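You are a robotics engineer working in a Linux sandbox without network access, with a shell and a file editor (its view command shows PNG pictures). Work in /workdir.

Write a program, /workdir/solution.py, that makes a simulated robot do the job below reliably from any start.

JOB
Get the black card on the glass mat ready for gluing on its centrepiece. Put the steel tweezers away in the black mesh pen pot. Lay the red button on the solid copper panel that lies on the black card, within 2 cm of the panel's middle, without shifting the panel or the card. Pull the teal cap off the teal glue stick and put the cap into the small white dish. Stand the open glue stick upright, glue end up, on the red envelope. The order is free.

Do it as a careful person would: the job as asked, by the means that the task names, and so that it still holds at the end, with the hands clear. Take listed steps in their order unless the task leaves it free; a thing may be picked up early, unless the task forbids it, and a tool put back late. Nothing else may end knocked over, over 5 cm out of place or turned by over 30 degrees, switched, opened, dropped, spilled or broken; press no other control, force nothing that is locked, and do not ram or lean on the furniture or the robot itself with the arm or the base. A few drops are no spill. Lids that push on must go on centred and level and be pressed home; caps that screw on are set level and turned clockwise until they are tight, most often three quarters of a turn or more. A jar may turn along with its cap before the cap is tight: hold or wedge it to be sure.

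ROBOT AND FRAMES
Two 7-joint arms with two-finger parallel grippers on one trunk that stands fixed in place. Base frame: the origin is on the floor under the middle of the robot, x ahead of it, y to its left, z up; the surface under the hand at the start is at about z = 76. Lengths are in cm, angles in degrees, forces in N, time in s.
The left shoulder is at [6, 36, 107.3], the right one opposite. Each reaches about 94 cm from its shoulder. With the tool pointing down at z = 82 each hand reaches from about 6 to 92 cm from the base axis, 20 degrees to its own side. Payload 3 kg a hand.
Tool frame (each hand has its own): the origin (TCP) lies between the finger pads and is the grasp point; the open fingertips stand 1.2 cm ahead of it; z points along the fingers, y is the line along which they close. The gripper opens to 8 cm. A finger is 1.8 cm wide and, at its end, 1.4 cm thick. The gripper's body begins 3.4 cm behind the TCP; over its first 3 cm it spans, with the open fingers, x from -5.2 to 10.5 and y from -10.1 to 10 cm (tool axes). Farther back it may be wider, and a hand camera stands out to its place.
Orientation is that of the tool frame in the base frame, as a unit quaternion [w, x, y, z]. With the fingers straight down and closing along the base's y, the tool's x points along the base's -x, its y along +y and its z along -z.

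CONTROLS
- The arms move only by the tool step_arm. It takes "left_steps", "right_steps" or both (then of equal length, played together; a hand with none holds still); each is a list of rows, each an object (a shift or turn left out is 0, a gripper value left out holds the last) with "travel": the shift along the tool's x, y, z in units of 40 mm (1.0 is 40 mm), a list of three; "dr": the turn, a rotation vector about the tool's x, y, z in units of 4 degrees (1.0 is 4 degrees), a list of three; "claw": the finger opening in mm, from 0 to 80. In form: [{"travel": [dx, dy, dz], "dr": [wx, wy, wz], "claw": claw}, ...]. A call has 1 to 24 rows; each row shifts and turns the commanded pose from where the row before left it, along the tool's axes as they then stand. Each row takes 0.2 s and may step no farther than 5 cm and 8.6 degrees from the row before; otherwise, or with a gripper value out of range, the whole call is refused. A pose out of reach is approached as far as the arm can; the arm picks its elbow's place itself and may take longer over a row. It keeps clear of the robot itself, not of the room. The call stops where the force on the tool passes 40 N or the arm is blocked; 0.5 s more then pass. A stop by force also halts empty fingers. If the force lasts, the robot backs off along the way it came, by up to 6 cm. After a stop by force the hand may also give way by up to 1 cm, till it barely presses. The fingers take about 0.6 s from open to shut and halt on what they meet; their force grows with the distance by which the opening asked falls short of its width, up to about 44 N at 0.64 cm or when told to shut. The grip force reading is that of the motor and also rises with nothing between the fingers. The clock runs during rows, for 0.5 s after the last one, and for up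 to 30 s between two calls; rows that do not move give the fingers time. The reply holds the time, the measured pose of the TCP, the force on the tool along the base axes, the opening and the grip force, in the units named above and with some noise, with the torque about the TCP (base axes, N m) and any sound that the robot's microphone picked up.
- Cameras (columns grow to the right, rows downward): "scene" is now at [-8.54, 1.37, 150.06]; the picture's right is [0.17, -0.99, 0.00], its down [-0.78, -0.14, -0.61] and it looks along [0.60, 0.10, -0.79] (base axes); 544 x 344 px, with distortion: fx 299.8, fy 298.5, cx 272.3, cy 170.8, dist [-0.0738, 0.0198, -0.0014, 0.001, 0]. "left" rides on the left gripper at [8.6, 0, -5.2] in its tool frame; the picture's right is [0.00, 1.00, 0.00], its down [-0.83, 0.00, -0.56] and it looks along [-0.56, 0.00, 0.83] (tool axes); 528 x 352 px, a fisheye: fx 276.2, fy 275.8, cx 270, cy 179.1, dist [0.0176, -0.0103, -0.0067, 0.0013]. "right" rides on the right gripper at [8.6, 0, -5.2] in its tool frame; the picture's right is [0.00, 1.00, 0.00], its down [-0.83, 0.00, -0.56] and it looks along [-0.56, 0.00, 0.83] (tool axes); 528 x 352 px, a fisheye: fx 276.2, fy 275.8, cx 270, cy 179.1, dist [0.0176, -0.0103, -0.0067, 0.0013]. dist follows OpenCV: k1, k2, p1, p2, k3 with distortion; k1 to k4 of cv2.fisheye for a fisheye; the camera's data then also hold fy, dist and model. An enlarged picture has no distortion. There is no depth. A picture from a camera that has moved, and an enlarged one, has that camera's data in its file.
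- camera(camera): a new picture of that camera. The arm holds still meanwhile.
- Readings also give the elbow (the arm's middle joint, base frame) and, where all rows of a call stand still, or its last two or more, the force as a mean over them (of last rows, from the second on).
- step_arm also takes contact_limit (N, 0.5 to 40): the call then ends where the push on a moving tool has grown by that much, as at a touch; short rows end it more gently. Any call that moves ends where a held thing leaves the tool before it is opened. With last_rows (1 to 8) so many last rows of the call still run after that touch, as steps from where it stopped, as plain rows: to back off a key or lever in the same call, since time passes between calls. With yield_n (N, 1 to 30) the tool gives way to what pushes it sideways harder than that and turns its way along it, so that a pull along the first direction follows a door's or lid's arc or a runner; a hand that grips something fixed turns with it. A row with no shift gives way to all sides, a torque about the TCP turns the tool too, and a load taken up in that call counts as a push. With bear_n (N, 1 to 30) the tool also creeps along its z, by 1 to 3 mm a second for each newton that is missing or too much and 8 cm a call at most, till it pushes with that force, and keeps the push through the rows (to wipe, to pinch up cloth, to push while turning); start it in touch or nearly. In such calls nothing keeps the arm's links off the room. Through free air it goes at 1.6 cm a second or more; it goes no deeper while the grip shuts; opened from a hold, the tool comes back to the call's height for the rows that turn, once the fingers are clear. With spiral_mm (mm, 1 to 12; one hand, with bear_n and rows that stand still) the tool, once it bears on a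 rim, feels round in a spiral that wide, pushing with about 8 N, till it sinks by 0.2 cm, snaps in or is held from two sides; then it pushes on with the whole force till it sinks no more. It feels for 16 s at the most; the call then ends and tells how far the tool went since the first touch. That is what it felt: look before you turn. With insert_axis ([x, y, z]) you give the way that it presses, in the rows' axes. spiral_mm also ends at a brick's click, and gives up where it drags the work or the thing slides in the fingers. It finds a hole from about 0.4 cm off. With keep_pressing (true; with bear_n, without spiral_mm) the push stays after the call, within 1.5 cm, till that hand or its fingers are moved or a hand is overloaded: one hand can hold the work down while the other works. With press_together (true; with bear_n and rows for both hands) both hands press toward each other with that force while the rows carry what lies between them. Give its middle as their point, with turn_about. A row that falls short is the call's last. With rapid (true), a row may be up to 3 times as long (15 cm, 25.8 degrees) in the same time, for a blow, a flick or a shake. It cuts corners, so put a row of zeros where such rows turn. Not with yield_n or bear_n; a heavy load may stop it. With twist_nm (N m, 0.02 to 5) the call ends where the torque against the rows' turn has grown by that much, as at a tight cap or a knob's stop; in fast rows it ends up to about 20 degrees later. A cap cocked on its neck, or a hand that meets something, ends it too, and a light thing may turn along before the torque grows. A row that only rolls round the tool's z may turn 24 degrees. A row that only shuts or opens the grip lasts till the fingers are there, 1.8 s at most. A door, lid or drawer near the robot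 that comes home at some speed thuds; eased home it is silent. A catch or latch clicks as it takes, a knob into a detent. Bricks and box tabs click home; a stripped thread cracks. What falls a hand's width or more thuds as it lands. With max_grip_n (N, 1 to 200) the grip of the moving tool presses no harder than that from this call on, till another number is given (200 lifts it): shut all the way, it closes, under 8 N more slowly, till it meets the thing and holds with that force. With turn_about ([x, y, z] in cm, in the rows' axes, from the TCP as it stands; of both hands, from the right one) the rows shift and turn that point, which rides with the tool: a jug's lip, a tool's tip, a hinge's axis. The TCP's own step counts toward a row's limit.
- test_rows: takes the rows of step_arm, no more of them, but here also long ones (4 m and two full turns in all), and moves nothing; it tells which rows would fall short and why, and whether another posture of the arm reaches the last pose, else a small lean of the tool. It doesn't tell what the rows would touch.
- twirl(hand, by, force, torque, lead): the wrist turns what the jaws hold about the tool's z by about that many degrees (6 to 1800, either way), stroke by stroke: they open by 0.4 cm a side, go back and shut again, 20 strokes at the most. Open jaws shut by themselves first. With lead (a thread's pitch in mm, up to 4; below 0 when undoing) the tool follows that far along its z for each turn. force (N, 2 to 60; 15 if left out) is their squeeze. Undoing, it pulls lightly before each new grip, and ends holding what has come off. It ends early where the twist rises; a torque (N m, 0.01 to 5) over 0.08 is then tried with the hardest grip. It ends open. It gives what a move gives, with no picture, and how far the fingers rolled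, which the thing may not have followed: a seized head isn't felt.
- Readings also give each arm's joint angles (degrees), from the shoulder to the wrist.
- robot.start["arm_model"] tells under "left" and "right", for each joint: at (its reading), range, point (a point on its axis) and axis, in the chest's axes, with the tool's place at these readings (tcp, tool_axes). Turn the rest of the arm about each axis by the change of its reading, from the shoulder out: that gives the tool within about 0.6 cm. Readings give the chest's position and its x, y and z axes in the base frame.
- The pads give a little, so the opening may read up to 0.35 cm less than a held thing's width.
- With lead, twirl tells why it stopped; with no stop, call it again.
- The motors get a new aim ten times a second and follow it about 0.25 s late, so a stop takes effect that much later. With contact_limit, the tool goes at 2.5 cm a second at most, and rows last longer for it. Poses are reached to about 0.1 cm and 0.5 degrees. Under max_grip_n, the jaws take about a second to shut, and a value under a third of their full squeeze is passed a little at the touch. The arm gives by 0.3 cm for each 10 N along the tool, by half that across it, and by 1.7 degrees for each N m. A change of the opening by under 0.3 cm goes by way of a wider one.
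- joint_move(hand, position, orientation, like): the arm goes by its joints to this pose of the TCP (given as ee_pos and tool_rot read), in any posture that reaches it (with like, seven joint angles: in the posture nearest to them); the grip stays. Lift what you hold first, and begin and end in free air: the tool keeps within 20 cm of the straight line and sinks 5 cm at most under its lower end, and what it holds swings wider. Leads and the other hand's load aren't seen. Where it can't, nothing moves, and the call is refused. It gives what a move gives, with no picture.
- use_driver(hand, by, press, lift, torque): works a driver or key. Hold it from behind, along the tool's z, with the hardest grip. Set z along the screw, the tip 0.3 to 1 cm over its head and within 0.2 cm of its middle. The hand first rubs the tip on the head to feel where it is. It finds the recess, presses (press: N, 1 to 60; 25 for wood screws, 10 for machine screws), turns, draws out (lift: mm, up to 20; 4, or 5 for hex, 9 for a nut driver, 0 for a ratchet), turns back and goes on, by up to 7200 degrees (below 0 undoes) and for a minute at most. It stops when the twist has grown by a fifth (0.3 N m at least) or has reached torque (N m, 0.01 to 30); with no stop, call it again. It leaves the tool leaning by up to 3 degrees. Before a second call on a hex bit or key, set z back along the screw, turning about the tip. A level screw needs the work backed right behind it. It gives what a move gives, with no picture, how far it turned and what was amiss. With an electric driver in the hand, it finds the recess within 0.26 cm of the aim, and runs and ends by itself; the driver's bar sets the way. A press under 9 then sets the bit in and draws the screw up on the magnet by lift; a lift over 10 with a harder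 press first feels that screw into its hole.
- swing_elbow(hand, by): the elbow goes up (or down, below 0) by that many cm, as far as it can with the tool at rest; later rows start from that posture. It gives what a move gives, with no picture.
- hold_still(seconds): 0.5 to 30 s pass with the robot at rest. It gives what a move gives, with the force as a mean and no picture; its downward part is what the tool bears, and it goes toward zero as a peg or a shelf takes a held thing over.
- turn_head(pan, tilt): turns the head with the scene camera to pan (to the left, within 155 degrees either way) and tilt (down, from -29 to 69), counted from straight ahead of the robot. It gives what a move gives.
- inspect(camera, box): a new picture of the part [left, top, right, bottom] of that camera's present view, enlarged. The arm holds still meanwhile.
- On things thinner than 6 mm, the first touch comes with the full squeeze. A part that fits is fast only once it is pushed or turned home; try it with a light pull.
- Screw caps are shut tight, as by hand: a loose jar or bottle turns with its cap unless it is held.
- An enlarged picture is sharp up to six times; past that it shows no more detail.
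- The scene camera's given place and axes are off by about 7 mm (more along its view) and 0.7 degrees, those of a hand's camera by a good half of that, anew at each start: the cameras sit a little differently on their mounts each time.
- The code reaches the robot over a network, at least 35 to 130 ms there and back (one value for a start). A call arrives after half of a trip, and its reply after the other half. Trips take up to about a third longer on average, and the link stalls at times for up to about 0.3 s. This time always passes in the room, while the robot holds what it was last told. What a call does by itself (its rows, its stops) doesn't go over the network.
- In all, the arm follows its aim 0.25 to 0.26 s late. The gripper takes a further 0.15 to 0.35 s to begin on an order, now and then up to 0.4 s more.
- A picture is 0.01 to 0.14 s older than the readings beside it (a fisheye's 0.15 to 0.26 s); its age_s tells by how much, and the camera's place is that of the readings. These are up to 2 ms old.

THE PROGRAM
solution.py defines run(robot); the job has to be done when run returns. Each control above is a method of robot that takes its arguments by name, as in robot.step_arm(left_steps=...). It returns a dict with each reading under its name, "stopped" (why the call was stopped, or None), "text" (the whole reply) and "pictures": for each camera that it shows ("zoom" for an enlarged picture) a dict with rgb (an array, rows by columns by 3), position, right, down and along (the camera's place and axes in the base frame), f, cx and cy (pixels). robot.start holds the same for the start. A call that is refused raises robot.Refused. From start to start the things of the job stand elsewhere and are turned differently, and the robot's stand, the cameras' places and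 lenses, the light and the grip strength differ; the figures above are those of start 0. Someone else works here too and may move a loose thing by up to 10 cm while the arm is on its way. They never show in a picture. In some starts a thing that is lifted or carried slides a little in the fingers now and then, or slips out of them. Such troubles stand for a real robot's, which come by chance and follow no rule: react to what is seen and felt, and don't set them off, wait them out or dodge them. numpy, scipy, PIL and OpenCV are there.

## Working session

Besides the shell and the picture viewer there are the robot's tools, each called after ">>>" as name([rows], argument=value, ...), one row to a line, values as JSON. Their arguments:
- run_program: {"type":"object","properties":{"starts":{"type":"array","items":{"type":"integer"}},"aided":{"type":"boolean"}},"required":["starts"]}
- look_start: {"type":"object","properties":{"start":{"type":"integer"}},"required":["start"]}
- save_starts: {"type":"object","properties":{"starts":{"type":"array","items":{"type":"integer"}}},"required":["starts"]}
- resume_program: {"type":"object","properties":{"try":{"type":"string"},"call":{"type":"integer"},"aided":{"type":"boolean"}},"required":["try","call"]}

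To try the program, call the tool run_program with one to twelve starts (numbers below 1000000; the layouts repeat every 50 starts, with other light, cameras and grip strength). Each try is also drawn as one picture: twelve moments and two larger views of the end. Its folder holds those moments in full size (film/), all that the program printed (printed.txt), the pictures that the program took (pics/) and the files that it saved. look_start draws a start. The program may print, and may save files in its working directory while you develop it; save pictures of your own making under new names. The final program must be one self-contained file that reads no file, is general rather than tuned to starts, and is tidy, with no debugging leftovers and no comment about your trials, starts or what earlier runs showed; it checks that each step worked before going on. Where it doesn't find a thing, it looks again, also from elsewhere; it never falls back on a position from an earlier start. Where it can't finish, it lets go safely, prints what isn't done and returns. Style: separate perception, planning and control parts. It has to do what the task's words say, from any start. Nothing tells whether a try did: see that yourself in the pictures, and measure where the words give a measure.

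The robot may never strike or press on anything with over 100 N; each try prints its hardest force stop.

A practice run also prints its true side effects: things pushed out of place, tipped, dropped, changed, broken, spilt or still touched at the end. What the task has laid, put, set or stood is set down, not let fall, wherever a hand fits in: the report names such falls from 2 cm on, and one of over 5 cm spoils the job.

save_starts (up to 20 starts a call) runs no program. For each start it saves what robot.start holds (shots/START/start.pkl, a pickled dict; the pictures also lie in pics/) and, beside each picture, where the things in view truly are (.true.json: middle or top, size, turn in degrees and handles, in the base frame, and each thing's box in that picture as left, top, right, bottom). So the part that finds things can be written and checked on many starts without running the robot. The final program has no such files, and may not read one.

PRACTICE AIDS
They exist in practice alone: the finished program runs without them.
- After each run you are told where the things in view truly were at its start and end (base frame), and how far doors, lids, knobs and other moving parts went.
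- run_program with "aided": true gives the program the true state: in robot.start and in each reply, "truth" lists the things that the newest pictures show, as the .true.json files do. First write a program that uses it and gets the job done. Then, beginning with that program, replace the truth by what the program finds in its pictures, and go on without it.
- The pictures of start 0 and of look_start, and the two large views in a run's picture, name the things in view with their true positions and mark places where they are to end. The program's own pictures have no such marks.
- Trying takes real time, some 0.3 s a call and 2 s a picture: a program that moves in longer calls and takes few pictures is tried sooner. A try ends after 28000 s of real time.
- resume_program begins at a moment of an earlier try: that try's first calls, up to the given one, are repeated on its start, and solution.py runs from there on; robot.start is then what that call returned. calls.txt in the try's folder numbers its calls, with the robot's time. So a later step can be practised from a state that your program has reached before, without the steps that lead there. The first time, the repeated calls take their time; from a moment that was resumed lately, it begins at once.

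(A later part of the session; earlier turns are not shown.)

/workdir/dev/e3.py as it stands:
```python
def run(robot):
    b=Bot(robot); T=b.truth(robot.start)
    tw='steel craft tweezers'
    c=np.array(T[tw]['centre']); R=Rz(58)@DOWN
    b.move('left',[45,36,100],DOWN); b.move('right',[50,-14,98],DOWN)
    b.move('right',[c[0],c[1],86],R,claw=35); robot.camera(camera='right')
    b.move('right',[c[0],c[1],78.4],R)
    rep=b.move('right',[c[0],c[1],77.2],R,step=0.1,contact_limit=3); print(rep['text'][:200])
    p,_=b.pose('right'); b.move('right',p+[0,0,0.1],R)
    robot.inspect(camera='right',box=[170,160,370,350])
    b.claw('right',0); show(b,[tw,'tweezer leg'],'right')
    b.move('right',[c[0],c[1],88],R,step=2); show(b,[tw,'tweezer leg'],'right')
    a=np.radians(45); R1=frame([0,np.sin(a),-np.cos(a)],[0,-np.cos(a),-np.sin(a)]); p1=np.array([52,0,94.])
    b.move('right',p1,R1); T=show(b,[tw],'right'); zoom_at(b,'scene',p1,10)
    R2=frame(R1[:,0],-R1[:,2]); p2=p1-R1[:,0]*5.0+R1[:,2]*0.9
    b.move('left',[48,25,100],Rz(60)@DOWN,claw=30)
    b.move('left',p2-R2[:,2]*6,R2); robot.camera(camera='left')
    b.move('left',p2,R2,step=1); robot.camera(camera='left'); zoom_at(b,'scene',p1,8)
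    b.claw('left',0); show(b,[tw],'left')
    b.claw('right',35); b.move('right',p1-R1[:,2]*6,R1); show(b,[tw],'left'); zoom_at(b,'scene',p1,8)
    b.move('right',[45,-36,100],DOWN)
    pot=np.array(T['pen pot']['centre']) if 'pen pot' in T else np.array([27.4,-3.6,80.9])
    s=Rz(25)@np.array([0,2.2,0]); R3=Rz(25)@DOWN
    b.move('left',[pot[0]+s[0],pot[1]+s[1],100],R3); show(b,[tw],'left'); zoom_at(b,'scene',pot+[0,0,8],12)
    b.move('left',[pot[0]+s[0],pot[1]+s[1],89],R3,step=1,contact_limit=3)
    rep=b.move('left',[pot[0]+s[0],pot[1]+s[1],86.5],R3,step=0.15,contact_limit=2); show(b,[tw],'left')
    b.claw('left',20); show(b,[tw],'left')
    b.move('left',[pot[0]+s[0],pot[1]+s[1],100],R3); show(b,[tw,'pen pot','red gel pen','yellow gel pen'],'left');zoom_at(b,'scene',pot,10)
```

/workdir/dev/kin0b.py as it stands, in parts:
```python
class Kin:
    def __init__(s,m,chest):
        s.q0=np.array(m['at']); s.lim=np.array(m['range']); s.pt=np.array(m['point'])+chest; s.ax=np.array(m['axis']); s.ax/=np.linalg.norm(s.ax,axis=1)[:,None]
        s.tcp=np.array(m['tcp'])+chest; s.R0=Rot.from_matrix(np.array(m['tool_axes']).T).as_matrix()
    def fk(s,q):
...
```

View /workdir/view/a.png

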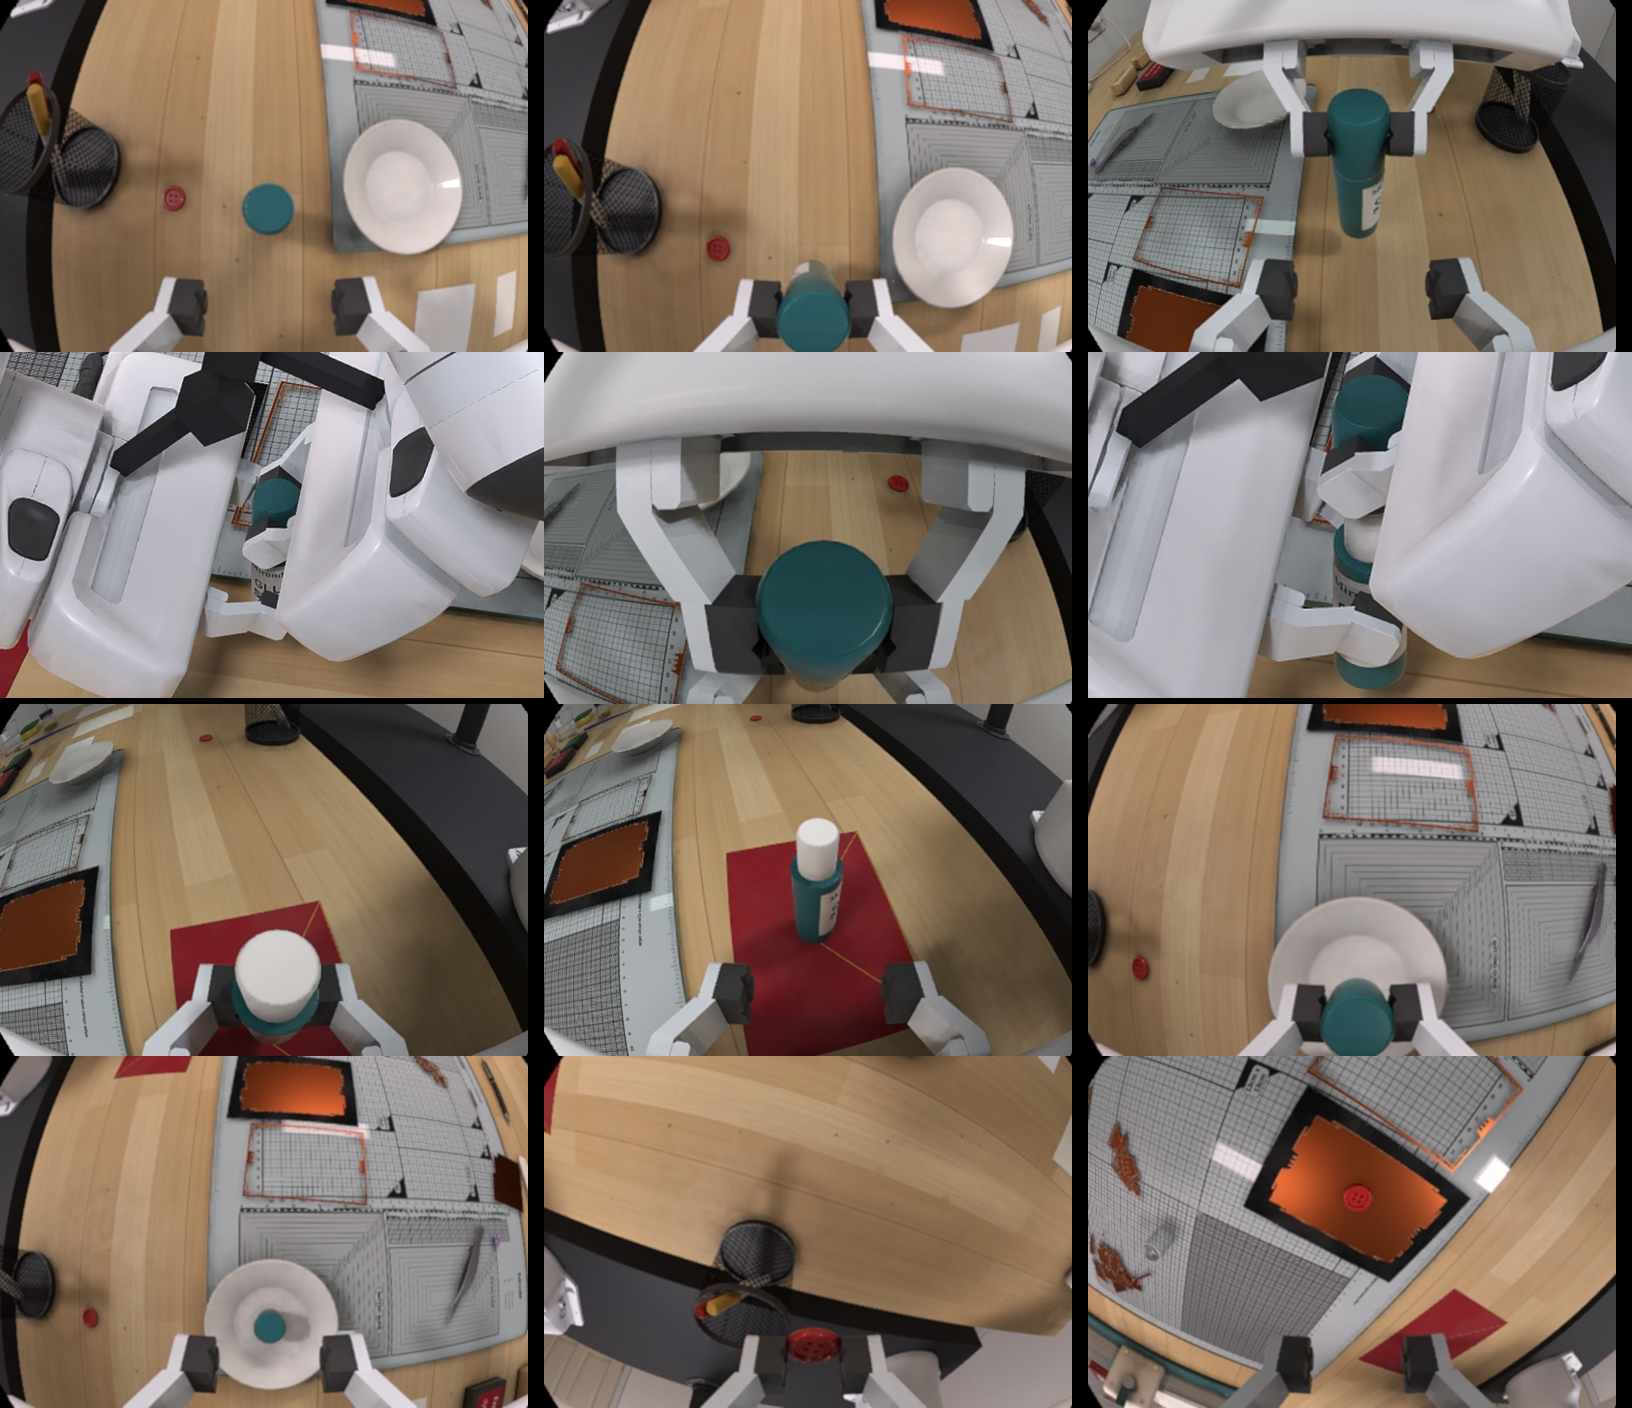

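```bash
mkdir -p /workdir/src; cd /workdir; cat > src/a_common.py <<'E'
"""Gets a card ready for gluing: button on the copper panel, tweezers in the pen pot,
glue stick opened and stood on the envelope, its cap in the dish.

The parts, in order: the things and their measures, perception (pictures to poses),
planning (poses to collision-free motions), control (motions to robot calls), and the job.
Lengths are in cm, angles in degrees, forces in N; a pose is a 4 x 4 matrix in the base frame.
"""
import itertools
from dataclasses import dataclass, field, replace

import cv2
import numpy as np
from scipy.optimize import least_squares
from scipy.spatial.transform import Rotation

# ======================================================================================
# The things and their measures
# ======================================================================================

DESK = 76.0
MAT = DESK + 0.5
WORK_AREA = (12.0, 104.0, -46.0, 54.0)  # x from, x to, y from, y to

BUTTON_RADIUS, BUTTON_HEIGHT = 1.08, 0.38
TWEEZERS_LENGTH, TWEEZERS_HEIGHT = 12.0, 0.55
STICK_RADIUS, STICK_SHOULDER, STICK_LENGTH, GLUE_RADIUS = 1.22, 6.4, 8.7, 0.92
CAP_RADIUS, CAP_LENGTH = 1.25, 3.3
CAPPED_LENGTH = STICK_SHOULDER + CAP_LENGTH
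POT_RADIUS, POT_FOOT_RADIUS, POT_HEIGHT, POT_FLOOR = 4.0, 3.65, 9.8, 0.35
PEN_RADIUS, PEN_LENGTH, PEN_CAP_LENGTH = 0.5, 14.3, 4.4
DISH_RADIUS, DISH_HEIGHT, DISH_FLOOR = 5.5, 2.4, 0.8
PANEL_SIZE, CARD_SIZE, ENVELOPE_SIZE = (11.7, 7.8), (14.3, 10.4), (16.2, 11.4)

X, Y, Z = np.eye(3)


@dataclass
class Thing:
    """Where a thing is.

    The origin is the middle of its underside, except for the tweezers and the cap (their
    middle). The tweezers' x points to the handle, the stick's z to its glue end.
    """
    name: str
    pose: np.ndarray
    capped: bool = False                      # of the stick
    pens: list = field(default_factory=list)  # of the pot: (foot, top) of each pen

    @property
    def at(self):
        return self.pose[:3, 3]

    @property
    def upright(self):
        return abs(self.pose[2, 2]) > 0.8

    def balls(self):
        """Its bulk as rows of x, y, z, radius in its own frame."""
        if self.name == 'button':
            return np.array([[0.8 * np.cos(a), 0.8 * np.sin(a), 0.2, 0.25] for a in np.arange(8) * np.pi / 4])
        if self.name == 'tweezers':
            return np.array([[x, 0, 0, np.interp(x, [-6, -2, 1, 6], [0.1, 0.6, 0.65, 0.4])] for x in np.linspace(-5.9, 5.6, 13)])
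        if self.name == 'cap':
            return np.array([[0, 0, z, CAP_RADIUS] for z in (-0.6, 0.6)])
        length = CAPPED_LENGTH if self.capped else STICK_LENGTH
        return np.array([[0, 0, z, CAP_RADIUS] for z in np.linspace(1.1, length - 1.1, 7)])


class Setback(Exception):
    """A step did not work; the job goes on from what is then seen and felt."""


def unit(v):
    return np.asarray(v, float) / np.linalg.norm(v, axis=-1, keepdims=True)


def heading(angle):
    a = np.radians(angle)
    return np.stack([np.cos(a), np.sin(a), np.zeros_like(a)], -1)


def shift(offset):
    pose = np.eye(4)
    pose[:3, 3] = offset
    return pose


def turn(axis, angle):
    pose = np.eye(4)
    pose[:3, :3] = Rotation.from_rotvec(axis * angle, degrees=True).as_matrix()
    return pose


def frame(origin, z, x):
    """The pose with this origin and z axis, and its x axis as near to x as can be."""
    z = unit(z)
    x = unit(x - z * np.dot(x, z))
    pose = shift(origin)
    pose[:3, :3] = np.stack([x, np.cross(z, x), z], 1)
    return pose


def inverse(pose):
    return np.linalg.inv(pose)


def carry(poses, points):
    """Points (k, 3) of a frame, for one pose or a stack of them, in the base frame."""
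    return points @ np.swapaxes(poses[..., :3, :3], -1, -2) + poses[..., None, :3, 3]


def apart(a, b):
    """Distance and angle between two poses."""
    angle = np.degrees(Rotation.from_matrix(a[:3, :3].T @ b[:3, :3]).magnitude())
    return np.linalg.norm(a[:3, 3] - b[:3, 3]), angle


def level_distance(a, b):
    return np.linalg.norm(np.asarray(a)[..., :2] - np.asarray(b)[..., :2], axis=-1)


def between(a, b, shares):
    """Poses along the straight way from pose a to pose b."""
    shares = np.asarray(shares, float)[:, None]
    swing = Rotation.from_matrix(a[:3, :3].T @ b[:3, :3]).as_rotvec()
    poses = np.tile(np.eye(4), (len(shares), 1, 1))
    poses[:, :3, :3] = a[:3, :3] @ Rotation.from_rotvec(swing * shares).as_matrix()
    poses[:, :3, 3] = a[:3, 3] + (b[:3, 3] - a[:3, 3]) * shares
    return poses


def distance_to_rod(points, a, b):
    along = np.clip((points - a) @ (b - a) / ((b - a) @ (b - a)), 0, 1)
    return np.linalg.norm(points - a - along[..., None] * (b - a), axis=-1)


def box_points(low, high, spacing):
    """Points all over the faces of a box."""
    ticks = [np.linspace(a, b, max(2, int(np.ceil((b - a) / spacing)) + 1)) for a, b in zip(low, high)]
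    points = np.array(list(itertools.product(*ticks)))
    return points[(np.isclose(points, low) | np.isclose(points, high)).any(1)]


# The hand in its tool frame, as boxes (low corner, high corner).
FINGERTIP = 1.2
HAND_BOXES = [
    ((-2.1, -10.3, -6.5), (2.1, 10.3, -3.5)),    # body, front
    ((-2.9, -10.3, -12.5), (2.9, 10.3, -6.5)),   # body, back
    ((-2.4, -8.8, -15.3), (2.4, 8.8, -12.5)),    # wrist grip
    ((-5.2, -1.8, -8.4), (-3.0, 1.8, -4.6)),     # block
    ((7.4, -1.3, -8.4), (10.5, 1.3, -5.3)),      # camera
    ((2.9, -0.6, -9.8), (7.4, 0.6, -7.8)),       # its bracket
]


def finger_boxes(gap):
    boxes = []
    for side in (-1, 1):
        for inner, outer, back, front in ((0.0, 1.4, -1.0, FINGERTIP), (0.8, 2.7, -3.5, -1.0)):
            y0, y1 = sorted((side * (gap / 2 + inner), side * (gap / 2 + outer)))
            boxes.append(((-0.9, y0, back), (0.9, y1, front)))
    return boxes


E
cat > src/c_planning.py <<'E'
# ======================================================================================
# Planning
# ======================================================================================

HAND_POINTS = np.vstack([box_points(low, high, 2.0) for low, high in HAND_BOXES])
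HAND_BALLS = np.array([[0, y, -7.5, 4.2] for y in (-7.5, -3.7, 0, 3.7, 7.5)]
                      + [[0, 0, -1.5, 3.2], [9, 0, -6.8, 2.0], [-4, 0, -6.5, 2.6]])
HEADROOM, HEADROOM_FROM = 131.0, 45.0  # desk lamps hang over the far part of the desk
TRAVEL_HEIGHT = 99.0
POINTING_DOWN = frame((0, 0, 0), -Z, -X)


class ArmModel:
    """Kinematics and bulk of one arm. Postures come in stacks of shape (n, 7)."""

    EASY = np.array([15.0, 5.0, 10.0, 120.0, 0.0, 65.0, -45.0])
    STIFFNESS = np.array([0.5, 0.6, 1.0, 0.1, 0.25, 0.4, 0.08])
    LIMIT_MARGIN, LEAST_ELBOW_BEND = 5.0, 36.0

    def __init__(self, model, chest):
        self.zero = np.array(model['at'], float)
        limits = np.array(model['range'], float)
        self.low, self.high = limits[:, 0] + self.LIMIT_MARGIN, limits[:, 1] - self.LIMIT_MARGIN
        self.low[3] = self.LEAST_ELBOW_BEND
        self.points = np.array(model['point'], float) + chest
        self.axes = unit(model['axis'])
        self.cross = np.array([np.cross(np.eye(3), axis) for axis in self.axes])
        tool_axes = np.array(model['tool_axes'], float)
        self.tool = frame(np.array(model['tcp']) + chest, tool_axes[2], tool_axes[0])
        self.shoulder = self.points[0]
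        self.sign = np.sign(self.shoulder[1])
        self.ball_links, self.ball_points, self.ball_radii = self._bulk()

    def _bulk(self):
        """Balls that cover the arm from the upper arm to the wrist, and the link of each."""
        shoulder, elbow, wrist = self.points[1], self.points[3], self.points[5]
        forearm = self.axes[4] * np.sign(self.axes[4] @ (wrist - elbow))
        inward = self.axes[5] * -np.sign(self.axes[5][1]) * self.sign
        balls = [(2, shoulder + (elbow - shoulder) * share, 7.0) for share in (0.35, 0.65)]
        balls += [(3, elbow + self.axes[3] * offset, 7.0) for offset in (-5, 5)]
        balls += [(4, wrist - forearm * back, 6.3) for back in (34, 28, 22)]
        balls += [(4, wrist - forearm * back + inward * offset, 5.2)
                  for back, offset in ((18, 4.5), (12, 7), (6, 8), (0, 8), (0, 4))]
        balls += [(5, wrist, 5.6)]
        balls += [(6, carry(self.tool, np.array([[0, 0, z]]))[0], 4.7) for z in (-14, -17.5, -21, -24.5)]
        return tuple(np.array(column) for column in zip(*balls))

    def links(self, postures):
        angles = np.radians(postures - self.zero)[..., None, None]
        rotations = np.eye(3) + np.sin(angles) * self.cross + (1 - np.cos(angles)) * (self.cross @ self.cross)
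        links = np.zeros(postures.shape + (4, 4))
        links[..., :3, :3] = rotations
        links[..., :3, 3] = self.points - (rotations @ self.points[..., None])[..., 0]
        links[..., 3, 3] = 1
        for joint in range(1, 7):
            links[:, joint] = links[:, joint - 1] @ links[:, joint]
        return links

    def poses(self, postures):
        return self.links(postures)[:, 6] @ self.tool

    def balls(self, postures):
        links = self.links(postures)[:, self.ball_links]
        return (links[..., :3, :3] @ self.ball_points[..., None])[..., 0] + links[..., :3, 3]

    def all_balls(self, posture):
        """Arm and hand in one posture, as rows of x, y, z, radius."""
        hand = carry(self.poses(posture[None])[0], HAND_BALLS[:, :3])
        return np.c_[np.vstack([self.balls(posture[None])[0], hand]), np.r_[self.ball_radii, HAND_BALLS[:, 3]]]

    def strain(self, postures):
        """How awkward postures are: far from the easy one, or near a joint's limit."""
        room = np.minimum(postures - self.low, self.high - postures)
        return (self.STIFFNESS * ((postures - self.EASY) / 90) ** 2 + np.maximum(0, 1 - room / 15) ** 2).sum(-1)

    def converge(self, postures, goals, rounds, relax=0.0):
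        """Least joint motion toward the goal poses, as the arm's own control does it.

        With relax, the spare freedom is used to ease the posture. Returns the postures and
        which of them reach their goal.
        """
        for step in range(rounds + 1):
            links = self.links(postures)
            tools = links[:, 6] @ self.tool
            swing = Rotation.from_matrix(goals[:, :3, :3] @ np.swapaxes(tools[:, :3, :3], 1, 2), ).as_rotvec()
            error = np.c_[(goals[:, :3, 3] - tools[:, :3, 3]) / 100, swing]
            if step == rounds:
                return postures, np.abs(error * [4, 4, 4, 1, 1, 1]).max(1) < 0.004
            axes = (links[..., :3, :3] @ self.axes[..., None])[..., 0]
            points = (links[..., :3, :3] @ self.points[..., None])[..., 0] + links[..., :3, 3]
            jacobian_t = np.concatenate([np.cross(axes, tools[:, None, :3, 3] - points) / 100, axes], 2)
            jacobian = np.swapaxes(jacobian_t, 1, 2)
            ease = np.zeros_like(postures)
            if relax and step < rounds - 4:
                pushed = np.maximum(0, self.low + 15 - postures) - np.maximum(0, postures - self.high + 15)
                ease = np.radians(relax * (self.STIFFNESS * (self.EASY - postures) + 3 * pushed))
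            wanted = error[..., None] - jacobian @ ease[..., None]
            change = np.degrees(ease + (jacobian_t @ np.linalg.solve(jacobian @ jacobian_t + 1e-4 * np.eye(6), wanted))[..., 0])
            change *= np.minimum(1, 25 / np.maximum(np.abs(change).max(1, keepdims=True), 1e-9))
            postures = np.clip(postures + change, self.low, self.high)

    def solve(self, goals):
        """The easiest posture for each goal pose, and its strain (infinite if out of reach)."""
        seeds = np.array([[20, 15, 10, 115, roll, 60, twist] for roll in (-90, 0, 90) for twist in (-150, -45, 60)], float)
        postures, reached = self.converge(np.tile(seeds, (len(goals), 1)), np.repeat(goals, len(seeds), 0), 32, relax=0.3)
        strain = np.where(reached, self.strain(postures), np.inf).reshape(len(goals), -1)
        best = strain.argmin(1)
        rows = np.arange(len(goals))
        return postures.reshape(len(goals), -1, 7)[rows, best], strain[rows, best]

    def follow(self, postures, paths):
        """Postures along paths of poses (n, k, 4, 4), and which paths can be followed."""
        steps, followed = [], np.ones(len(postures), bool)
        for k in range(paths.shape[1]):
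            postures, reached = self.converge(postures, paths[:, k], 3)
            followed &= reached
            steps.append(postures)
        return np.stack(steps, 1), followed


def path_through(poses, counts):
    """Straight ways through poses, each cut into so many pieces; the first pose is included."""
    legs = [between(a, b, np.arange(1, n + 1) / n) for a, b, n in zip(poses, poses[1:], counts)]
    return np.concatenate([poses[0][None]] + legs)


def piece_counts(poses, length=2.0, angle=8.0):
    return [int(max(1, *np.ceil(np.divide(apart(a, b), (length, angle))))) for a, b in zip(poses, poses[1:])]


class Room:
    """What one arm has to keep clear of. Slack is the clearance left beyond the needed margin."""

    HAND_MARGIN, FINGER_MARGIN, ARM_MARGIN = 0.7, 0.3, 2.0

    def __init__(self, things, model, gap, load=None, other=None, other_hand=True, into=None):
        """load: the held thing in the tool frame; other: the other arm's balls; into: a vessel to be entered."""
        self.model, self.things, self.other, self.into = model, things, other, into
        self.other_hand = other_hand
        fingers = np.vstack([box_points(low, high, 1.5) for low, high in finger_boxes(gap)])
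        self.tips = np.c_[fingers, np.zeros(len(fingers))]
        if load is not None:
            balls = load.balls()
            self.tips = np.vstack([self.tips, np.c_[carry(load.pose, balls[:, :3]), balls[:, 3]]])

    def distance(self, points, enter=False):
        """Distance from points to the nearest standing thing."""
        nearest = np.full(points.shape[:-1], 50.0)
        for thing in self.things:
            if thing.name in ('pot', 'dish'):
                radius, height = (POT_RADIUS, POT_HEIGHT) if thing.name == 'pot' else (DISH_RADIUS, DISH_HEIGHT)
                out, above = level_distance(points, thing.at) - radius, points[..., 2] - thing.at[2] - height
                if enter and thing.name == self.into:
                    out = np.maximum(out, -out - (0.5 if thing.name == 'pot' else 1.5))
                nearest = np.minimum(nearest, np.hypot(np.maximum(out, 0), np.maximum(above, 0)) + np.minimum(np.maximum(out, above), 0))
                for foot, top in thing.pens:
                    nearest = np.minimum(nearest, distance_to_rod(points, foot, top) - PEN_RADIUS - 0.15)
            elif thing.name in ('stick', 'cap', 'tweezers', 'button'):
                balls = thing.balls()
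                ends = carry(thing.pose, balls[[0, len(balls) // 2 if thing.name == 'button' else -1], :3])
                nearest = np.minimum(nearest, distance_to_rod(points, *ends) - balls[:, 3].max() - 0.2)
        return nearest

    def hand_slack(self, poses):
        """Slack of the hand and its load to things, and of the hand's body to the desk."""
        body, tips = carry(poses, HAND_POINTS), carry(poses, self.tips[:, :3])
        to_things = np.minimum(self.distance(body).min(-1) - self.HAND_MARGIN,
                               (self.distance(tips, enter=True) - self.tips[:, 3]).min(-1) - self.FINGER_MARGIN)
        return to_things, body[..., 2].min(-1) - MAT - 0.3

    def lowest(self, poses):
        tips = (carry(poses, self.tips[:, :3])[..., 2] - self.tips[:, 3]).min(-1)
        return np.minimum(tips, carry(poses, HAND_POINTS)[..., 2].min(-1))

    def arm_slack(self, postures):
        """Slack of the arm to things, desk, lamps, the trunk and the other arm."""
        model = self.model
        arm, radii = model.balls(postures), model.ball_radii
        hand = carry(model.poses(postures), HAND_BALLS[:, :3])
        slack = np.minimum(self.distance(arm), arm[..., 2] - MAT) - radii - self.ARM_MARGIN
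        under_lamps = np.maximum(HEADROOM - arm[..., 2], HEADROOM_FROM - arm[..., 0]) - radii
        slack = np.minimum(slack, under_lamps + 2.0).min(1)
        outer = model.ball_links >= 5
        far, far_radii = np.concatenate([arm[:, outer], hand], 1), np.r_[radii[outer], HAND_BALLS[:, 3]]
        for base in (model.shoulder, model.shoulder * [1, -1, 1]):
            slack = np.minimum(slack, (distance_to_rod(far, base - 35 * Z, base + 4 * Z) - far_radii).min(1) - 11.0)
        if self.other is not None:
            mine, mine_radii = np.concatenate([arm, hand], 1), np.r_[radii, HAND_BALLS[:, 3]]
            gaps = np.linalg.norm(mine[:, :, None] - self.other[:, :3], axis=-1) - mine_radii[:, None] - self.other[:, 3]
            if not self.other_hand:
                gaps[:, len(radii):, len(radii):] = 50.0
            slack = np.minimum(slack, gaps.min((1, 2)) - 1.0)
        return slack

    def slack(self, postures):
        return np.minimum(np.minimum(*self.hand_slack(self.model.poses(postures))), self.arm_slack(postures))


@dataclass
class Reach:
    """Straight ways through tool poses; the last pose is where the work is done."""
    poses: list
    cost: float = 0.0
    tag: object = None
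    postures: np.ndarray = None  # along the ways, once rated


def rate(reaches, room):
    """Those reaches that the arm can do clear of everything, cheapest first."""
    if not reaches:
        return []
    model = room.model
    counts = piece_counts(reaches[0].poses, 2.5)
    paths = np.array([path_through(reach.poses, counts) for reach in reaches])
    to_things, to_desk = (np.array(part) for part in zip(*(np.min(room.hand_slack(path), 1) for path in paths)))
    costs = np.array([reach.cost for reach in reaches]) + 0.5 * np.maximum(0, 2.5 - to_things) ** 2
    index = np.flatnonzero((to_things >= 0) & (to_desk >= 0))
    index = index[np.argsort(costs[index], kind='stable')][:240]
    if not len(index):
        return []
    ends, strain = model.solve(paths[index, -1])
    postures, followed = model.follow(ends, paths[index, ::-1])
    postures = postures[:, ::-1]
    slack = room.arm_slack(postures.reshape(-1, 7)).reshape(len(index), -1).min(1)
    costs = costs[index] + np.maximum(strain, model.strain(postures[:, 0])) + 0.1 * np.maximum(0, 3 - slack) ** 2
    good = np.flatnonzero(followed & (slack >= 0) & np.isfinite(costs))
    return [replace(reaches[index[i]], cost=costs[i], postures=postures[i]) for i in good[np.argsort(costs[good])]]


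def way_is_clear(room, postures, spare, floor):
    """Whether a way keeps its distance; near its ends, as much as they have is enough."""
    poses = room.model.poses(postures)
    to_things, to_desk = room.hand_slack(poses)
    travelled = np.r_[0, np.cumsum(np.linalg.norm(np.diff(poses[:, :3, 3], axis=0), axis=1))]
    for slack, wanted in ((to_things, spare), (to_desk, 0.0), (room.arm_slack(postures), 0.0), (room.lowest(poses), floor)):
        near_start = slack[0] - 0.25 + 0.1 * travelled
        near_end = slack[-1] - 0.25 + 0.1 * (travelled[-1] - travelled)
        if (slack < np.minimum(wanted, np.minimum(near_start, near_end))).any():
            return False
    return True


def plan_glide(room, posture, goal):
    """Poses to go straight through to a goal, as low as the things on the desk allow, or None."""
    start = room.model.poses(posture[None])[0]
    for rise in (0, 3, 6, 9, 13):
        level = max(start[2, 3], goal[2, 3]) + rise
        vias = [shift(Z * (level - pose[2, 3])) @ pose for pose in (start, goal)]
        for poses in ([start, goal],) * (rise == 0) + ([start] + vias + [goal],):
            postures, followed = room.model.follow(posture[None], path_through(poses, piece_counts(poses))[None])
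            if followed[0] and way_is_clear(room, postures[0], 1.5, MAT + 1.5):
                return poses[1:], postures[0, -1]
    return None


def plan_swing(room, start, goal):
    """Postures to go through by the joints from one posture to another, or None."""
    model = room.model

    def raised(posture, floor):
        pose = model.poses(posture[None])
        rise = np.clip(floor - room.lowest(pose)[0], 0, max(0.0, TRAVEL_HEIGHT + 6 - pose[0, 2, 3]))
        inward = unit((model.shoulder - pose[0, :3, 3]) * [1, 1, 0])
        for pull in (0, 4, 8):
            moved, reached = model.converge(posture[None], (shift(Z * rise + inward * pull) @ pose[0])[None], 8)
            if reached[0]:
                return moved[0]
        return posture

    def routes():
        yield [start, goal]
        for floor in (DESK + 9, DESK + 16, DESK + 21):
            up, over = raised(start, floor), raised(goal, floor)
            yield [start, up, over, goal]
            yield [start, up, raised((up + over) / 2, floor), over, goal]
        for x, y in ((38, 40), (45, 22), (30, 28)):
            aside = model.solve((shift((x, y * model.sign, TRAVEL_HEIGHT + 3)) @ POINTING_DOWN)[None])[0][0]
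            aside[6] = (up[6] + over[6]) / 2
            yield [start, up, aside, over, goal]

    for route in routes():
        legs = [np.linspace(a, b, int(np.abs(b - a).max() / 3) + 2) for a, b in zip(route, route[1:])]
        if way_is_clear(room, np.concatenate(legs), 2.0, DESK + 7):
            return [b for a, b in zip(route, route[1:]) if np.abs(b - a).max() > 0.5]
    return None


E
sed -i 's/1, 2), ).as_rotvec/1, 2)).as_rotvec/' src/c_planning.py
cat > dev/t_plan.py <<'E'
import pickle,time,sys
exec(open('/workdir/src/a_common.py').read()); exec(open('/workdir/src/c_planning.py').read())
np.set_printoptions(precision=1,suppress=True,linewidth=200)
d=pickle.load(open('/workdir/shots/0/start.pkl','rb'))
M={h:ArmModel(d['arm_model'][h],np.array(d['chest position'])) for h in ('left','right')}
m=M['right']; print(len(HAND_POINTS))
print(m.poses(np.array([[21.6,44.3,7.6,67.5,-5.7,68.6,29.2]])))
for xy in [(76.6,-2.2),(81.6,-17.2),(86.6,-12.2),(86.6,-2.2)]:
    G=[]
    for t in (0,10,15,20,25,30,35):
        G.append(shift((xy[0],xy[1],76.5))@turn(Z,58)@POINTING_DOWN@turn(Y,-t)@shift((0,0,-1.2)))
    t0=time.time(); q,s=m.solve(np.array(G)); print(xy,s,time.time()-t0); print(q[np.argmin(s)], G[-1][:3,2])
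G=np.array([shift((45,0,80))@turn(Z,a)@POINTING_DOWN for a in range(0,360,15)]*10)
t0=time.time(); q,s=m.solve(G); print(time.time()-t0); print(np.c_[q,s][:24:3])
E
python3 dev/t_plan.py
```

```text
456
[[[-1.   0.  -0.  73.5]
  [ 0.   1.  -0.  -2.3]
  [ 0.  -0.  -1.  97.1]
  [ 0.   0.   0.   1. ]]]
(76.6, -2.2) [0.4 0.3 0.3 0.3 0.3 0.4 0.4] 0.062143802642822266
[ 18.3  59.8   8.4  74.    2.7  34.3 -38.3] [ 0.3  0.5 -0.8]
(81.6, -17.2) [0.3 0.3 0.3 0.3 0.3 0.4 0.4] 0.05686306953430176
[  7.3  59.9   7.1  72.9   8.   37.5 -53.6] [ 0.3  0.5 -0.8]
(86.6, -12.2) [inf inf inf 0.7 0.4 0.4 0.5] 0.05855584144592285
[  8.9  72.8   9.7  51.6  14.1  39.5 -57.2] [ 0.3  0.5 -0.8]
(86.6, -2.2) [inf inf inf inf inf inf 1.2] 0.058748722076416016
[ 14.5  81.6  14.3  39.6  17.3  34.3 -56.8] [ 0.3  0.5 -0.8]
1.0119221210479736
[[  30.9   25.9   10.6  130.2  -11.1   24.7   50.6    0.2]
 [  29.4   26.    12.   130.2  -12.6   24.8    6.6    0.2]
 [  27.9   26.2   13.4  130.1  -14.    25.   -37.4    0.1]
 [  26.4   26.4   14.7  130.   -15.4   25.1  -81.4    0.1]
 [  24.8   26.6   16.1  130.   -16.9   25.3 -125.4    0.2]
 [  23.4   26.8   17.4  129.9  -18.2   25.5 -169.4    0.3]
 [   6.1   31.1   33.4  128.5  -35.3   29.5 -202.8    1.3]
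 [  32.5   25.7    9.2  130.3   -9.6   24.6   94.5    0.3]]
```

```bash
cd /workdir; cat > src/d_control.py <<'E'
# ======================================================================================
# Control
# ======================================================================================

def read_pose(readings, side):
    w, x, y, z = readings[side + '_tool_rot']
    pose = shift(readings[side + '_ee_pos'])
    pose[:3, :3] = Rotation.from_quat([x, y, z, w]).as_matrix()
    return pose


class Arm:
    """One arm with its gripper. Both arms share one dict of the latest readings."""

    MAX_ROWS, ROW_LENGTH, ROW_ANGLE = 24, 4.0, 4.0

    def __init__(self, robot, side, readings):
        self.robot, self.side, self.readings = robot, side, readings
        self.model = ArmModel(robot.start['arm_model'][side], np.array(readings['chest position']))
        self.aim = self.pose  # the commanded pose, from which rows count
        self.load = None      # the held thing, with its pose in the tool frame
        self.width = 0.0      # the opening when it was gripped

    @property
    def pose(self):
        return read_pose(self.readings, self.side)

    @property
    def posture(self):
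        return np.array(self.readings[self.side + '_joint angles'], float)

    @property
    def gap(self):
        return self.readings[self.side + '_finger_gap']

    def _note(self, reply):
        self.readings.update(reply)
        if reply['stopped'] or apart(self.pose, self.aim)[0] > 0.8:
            self.aim = self.pose
        self.check_load()
        return reply['stopped']

    def _step(self, rows, **options):
        return self._note(self.robot.step_arm(**{self.side + '_steps': rows}, **options))

    def check_load(self):
        if self.load is not None and self.gap < 0.4 * self.width:
            name, self.load = self.load.name, None
            raise Setback(f'the {name} slipped out of the {self.side} hand')

    def _run(self, goals, step, **options):
        """Goes straight through the goals; returns why it stopped early, or None."""
        poses = [self.aim] + list(goals)
        path = path_through(poses, piece_counts(poses, step, min(7.0, 3.0 * step)))
        for first in range(0, len(path) - 1, self.MAX_ROWS):
            part = path[first:first + self.MAX_ROWS + 1]
            moves = inverse(part[:-1]) @ part[1:]
            turns = Rotation.from_matrix(moves[:, :3, :3]).as_rotvec(degrees=True)
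            rows = [{'travel': (move[:3, 3] / self.ROW_LENGTH).tolist(), 'dr': (swing / self.ROW_ANGLE).tolist()}
                    for move, swing in zip(moves, turns)]
            self.aim = part[-1]
            stopped = self._step(rows, **options)
            if stopped:
                return stopped
        return None

    def move(self, *goals, step=2.5):
        """Through free air."""
        stopped = self._run(goals, step)
        distance, angle = apart(self.pose, goals[-1])
        if stopped or distance > 1.0 or angle > 5.0:
            raise Setback(f'the {self.side} hand did not get there ({stopped})')

    def creep(self, goal, limit=4.0, step=0.5):
        """Slowly; returns whether a touch ended the move."""
        return bool(self._run([goal], step, contact_limit=limit))

    def feel_down(self, depth):
        """Sinks by up to depth; returns whether it met something."""
        return self.creep(shift(-depth * Z) @ self.aim, limit=2.0, step=0.1)

    def swing(self, posture):
        """By the joints, in pieces short enough to keep to the planned way."""
        start = self.posture
        pieces = int(np.ceil((np.abs(posture - start) / [60, 45, 60, 45, 75, 60, 170]).max()))
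        for target in np.linspace(start, posture, max(pieces, 1) + 1)[1:]:
            pose = self.model.poses(target[None])[0]
            x, y, z, w = Rotation.from_matrix(pose[:3, :3]).as_quat().tolist()
            try:
                reply = self.robot.joint_move(hand=self.side, position=pose[:3, 3].tolist(),
                                              orientation=[w, x, y, z], like=target.tolist())
            except self.robot.Refused:
                self.move(*self.model.poses(np.linspace(self.posture, target, 8)[1:]))
                continue
            self.aim = pose
            if self._note(reply):
                raise Setback(f'the {self.side} arm was stopped ({reply["stopped"]})')

    def settle(self):
        self._step([{}])

    def open(self, gap):
        self.load = None
        if abs(self.gap - gap) > 0.25:
            self._step([{'claw': 10.0 * gap}])

    def grip(self, thing, least, most):
        """Shuts on a thing whose width should lie in this range; returns whether it does."""
        self._step([{'claw': 0.0}])
        if not least < self.gap < most:
            return False
        self.width = self.gap
        self.load = replace(thing, pose=inverse(self.pose) @ thing.pose)
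        return True

    def held(self):
        """The held thing, in the base frame."""
        return replace(self.load, pose=self.pose @ self.load.pose)


E
cat > src/c2_grips.py <<'E'
# ---- Where to put the hand: candidate reaches for each step of the job ----------------

CAP_GRIP_PITCH, CAP_GRIP_HEIGHT = 45.0, 8.5
BODY_GRIP_PITCH, BODY_GRIP_HEIGHT = 20.0, 4.5
HANDLE_GRIP = 5.0  # from the tweezers' middle
PULL = 3.4
OPENING = {'button': 4.2, 'tweezers': 3.4, 'stick': 5.0, 'cap': 4.6}
WIDTH = {'button': (1.6, 2.4), 'tweezers': (0.45, 1.5), 'stick': (2.0, 2.8), 'cap': (2.0, 3.6)}


def backed(pose, distance):
    return pose @ shift(-distance * Z)


def lifted(pose, height):
    return shift(height * Z) @ pose


def side_grip(pitch, height):
    """A grip on the stick in its own frame, from -x, with the camera toward the glue end."""
    return frame(height * Z, np.cos(np.radians(pitch)) * X - np.sin(np.radians(pitch)) * Z, Z)


def flat_grip(spot, yaw, lean, roll=0.0):
    """Fingertips on a surface at spot. With lean > 0 the hand leans over toward its camera."""
    pose = turn(Z, yaw) @ POINTING_DOWN @ turn(Y, -lean) @ turn(X, roll)
    toe = np.array([np.clip(lean / 45, -0.55, 0.55), 0, FINGERTIP])
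    lowest_corner = np.array([0.9 * np.sign(lean), 0, FINGERTIP])
    pose[:3, 3] = spot - pose[:3, :3] @ toe
    pose[2, 3] = spot[2] - pose[2, :3] @ lowest_corner
    return pose


def from_above(grip, cost, tag=None):
    return Reach([lifted(grip, 11), lifted(grip, 3.5), grip], cost, tag)


def grips_on(thing):
    """Ways to pick a thing up, as reaches through a far look, a near look and the grip."""
    yaws = range(0, 360, 15)
    if thing.name == 'button':
        return [from_above(flat_grip(thing.at, yaw, lean), abs(lean) / 10) for yaw in yaws for lean in (0, 10, 18, 25, -15)]
    if thing.name == 'tweezers':
        along = np.degrees(np.arctan2(thing.pose[1, 0], thing.pose[0, 0]))
        return [from_above(flat_grip(thing.at + thing.pose[:3, 0] * offset - Z * TWEEZERS_HEIGHT / 2, along + about, lean, roll),
                           abs(lean) / 20 + abs(offset) / 3 + abs(roll) / 3 + about / 90)
                for about in (0, 180) for lean in (0, 8, 14, 20, 26, 31, -10, -20, -30)
                for offset in (0, -1.2) for roll in (0, -5, 5)]
    if thing.name == 'cap' and thing.upright:
        return [from_above(shift(thing.at + 0.7 * Z) @ turn(Z, yaw) @ POINTING_DOWN @ turn(Y, lean), lean / 30)
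                for yaw in yaws for lean in (0, 25)]
    if thing.name == 'cap':
        axis = thing.pose[:3, 2]
        return [from_above(frame(thing.at + 0.25 * Z, -Z, axis * way) @ turn(Y, lean), abs(lean) / 30)
                for way in (1, -1) for lean in (0, 25, -15)]
    if not thing.upright:
        over = frame(thing.at + 0.25 * Z, thing.pose[:3, 2], -Z)
        return [from_above(over @ turn(Z, roll) @ side_grip(pitch, BODY_GRIP_HEIGHT), abs(roll) / 10 + abs(pitch - BODY_GRIP_PITCH) / 5)
                for roll in (0, -12, 12) for pitch in (BODY_GRIP_PITCH, BODY_GRIP_PITCH + 4, BODY_GRIP_PITCH - 4)]
    grip = side_grip(CAP_GRIP_PITCH, CAP_GRIP_HEIGHT) if thing.capped else side_grip(BODY_GRIP_PITCH + 4, BODY_GRIP_HEIGHT)
    grips = [shift(thing.at) @ turn(Z, yaw) @ grip for yaw in yaws]
    return [Reach([lifted(backed(pose, 7), 4), backed(pose, 4.2), pose]) for pose in grips]


def level_pose(load, tool):
    """The turn in which a held thing is to rest, up to a turn about the vertical."""
    now = tool @ load.pose
    if load.name == 'tweezers':
        return np.eye(4)
    if load.name == 'cap' and abs(load.pose[2, 2]) < 0.45:
        return frame((0, 0, 0), X, Y) @ frame((0, 0, 0), Z, inverse(load.pose)[:3, 2] * [1, 1, 0]).T @ turn(Z, 0)
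    return np.eye(4) if load.name != 'cap' or now[2, 2] > 0 else turn(X, 180)


def rest_height(load, rest):
    """How far over a surface the thing's origin lies when it rests in that turn."""
    if load.name == 'cap':
        return CAP_LENGTH / 2 if abs(rest[2, 2]) > 0.8 else CAP_RADIUS
    return TWEEZERS_HEIGHT / 2 if load.name == 'tweezers' else 0.0


def resting_turn(load):
    """How a held thing is to rest, up to a turn about the vertical."""
    if load.name != 'cap':
        return np.eye(4)
    approach = inverse(load.pose)[:3, 2]
    if abs(approach[2]) > 0.5:
        return turn(X, 0 if approach[2] < 0 else 180)
    return inverse(frame((0, 0, 0), approach * [-1, -1, 0], Z))


def set_downs(load, spots, hover):
    """Ways to set the held thing on one of the spots, given as (point on the surface, cost)."""
    rest = resting_turn(load)
    reaches = []
    for (spot, cost), yaw in itertools.product(spots, range(0, 360, 15)):
        tool = shift(spot + Z * rest_height(load, rest)) @ turn(Z, yaw) @ rest @ inverse(load.pose)
        look = lifted(tool, hover)
        if load.name == 'stick':
            look = shift(-7 * unit(tool[:3, 2] * [1, 1, 0])) @ look
        reaches.append(Reach([look, lifted(tool, 2.0), tool], cost))
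    return reaches


def ways_into_pot(load, pot):
    """Ways to lower the tweezers point first onto the pot's floor, well clear of pens and wall."""
    spots = np.array([pot.at + radius * heading(angle) for radius in (0.6, 1.3, 1.9, 2.4) for angle in range(0, 360, 15)])
    lines = spots[:, None] + Z * np.arange(0.5, 13.5, 0.5)[:, None]
    free = POT_FOOT_RADIUS - 0.1 - level_distance(spots, pot.at)
    for foot, top in pot.pens:
        free = np.minimum(free, distance_to_rod(lines, foot, top).min(1) - PEN_RADIUS)
    chosen = []
    for i in np.argsort(-free):
        if len(chosen) < 4 and all(level_distance(spots[i], spots[j]) > 1.5 for j in chosen):
            chosen.append(i)
    reaches = []
    for i, yaw in itertools.product(chosen, range(0, 360, 15)):
        hanging = frame(spots[i] + Z * (POT_FLOOR + TWEEZERS_LENGTH / 2), heading(yaw), Z)
        tool = hanging @ inverse(load.pose)
        reaches.append(Reach([lifted(tool, 14.0), lifted(tool, 1.6), tool], 5 * (free.max() - free[i])))
    return reaches


def hands_clearance(a, b):
    """Distance between two hands' bodies at these poses."""
    points = carry(inverse(a) @ b, HAND_POINTS)
    return min(np.linalg.norm(np.maximum(0, np.maximum(low - points, points - high)), axis=1).min() for low, high in HAND_BOXES)


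def second_grips(load):
    """For the other hand: (grip in the held thing's frame, cost), clear of the hand that holds it."""
    holder = inverse(load.pose)
    if load.name == 'stick':
        facing = np.degrees(np.arctan2(holder[1, 2], holder[0, 2])) + 180
        return [(turn(Z, facing) @ side_grip(BODY_GRIP_PITCH, BODY_GRIP_HEIGHT), 0.0)]
    grips = [(frame(HANDLE_GRIP * X, -X, Z * way) @ turn(Y, pitch), abs(pitch) / 10 + (way < 0) * 0.3)
             for way in (1, -1) for pitch in (0, -15, 15)]
    clear = [(grip, cost) for grip, cost in grips if min(hands_clearance(holder, backed(grip, back)) for back in (0, 2, 4, 6)) > 1.0]
    return sorted(clear, key=lambda option: option[1])[:2]


def meetings(load, toward, things):
    """Ways for two hands to meet on a held thing: (holder's reach, other hand's reach).

    toward is the side (+1 left, -1 right) from which the other hand comes. The holder's
    reach is the way by which it will leave, backward.
    """
    holder = inverse(load.pose)
    goal = things['envelope' if load.name == 'stick' else 'pot'].at
    pairs = []
    for x, y, rise, yaw in itertools.product((36, 44, 52), (-10, 0, 10, 20), (3, 9, 15), (0, -25, 25, -50, 50)):
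        spot = np.array([x, y, MAT + rise])
        if level_distance(spot, things['panel'].at) < 13:
            continue
        cost = rise / 12 + abs(yaw) / 100 + level_distance(spot, goal) / 60
        if load.name == 'stick':
            facing = np.degrees(np.arctan2(holder[1, 2], holder[0, 2]))
            places = [shift(spot) @ turn(Z, 90 * toward + yaw - facing)]
        else:
            places = [shift(spot + 6 * Z) @ turn(Z, 90 * toward + yaw) @ turn(Y, -slope) for slope in (30, 50)]
        for place, (grip, grip_cost) in itertools.product(places, second_grips(load)):
            first, second = place @ holder, place @ grip
            leave = lifted(first, PULL) if load.name == 'stick' else backed(first, 3.0)
            pairs.append((Reach([backed(leave, 6), leave, first], cost, len(pairs)),
                          Reach([backed(second, 7), backed(second, 3.5), second], cost + grip_cost, len(pairs))))
    return pairs


E
python3 - <<'E'
import re
s=open('/workdir/src/c2_grips.py').read()
a=s.index('def level_pose'); b=s.index('def rest_height')
s=s[:a]+s[b:]
s=s.replace("""    pairs = []
    for x, y""","""    grips, pairs = second_grips(load), []
    for x, y""").replace("itertools.product(places, second_grips(load))","itertools.product(places, grips)")
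open('/workdir/src/c2_grips.py','w').write(s)
E
```

```text
(no output)
```

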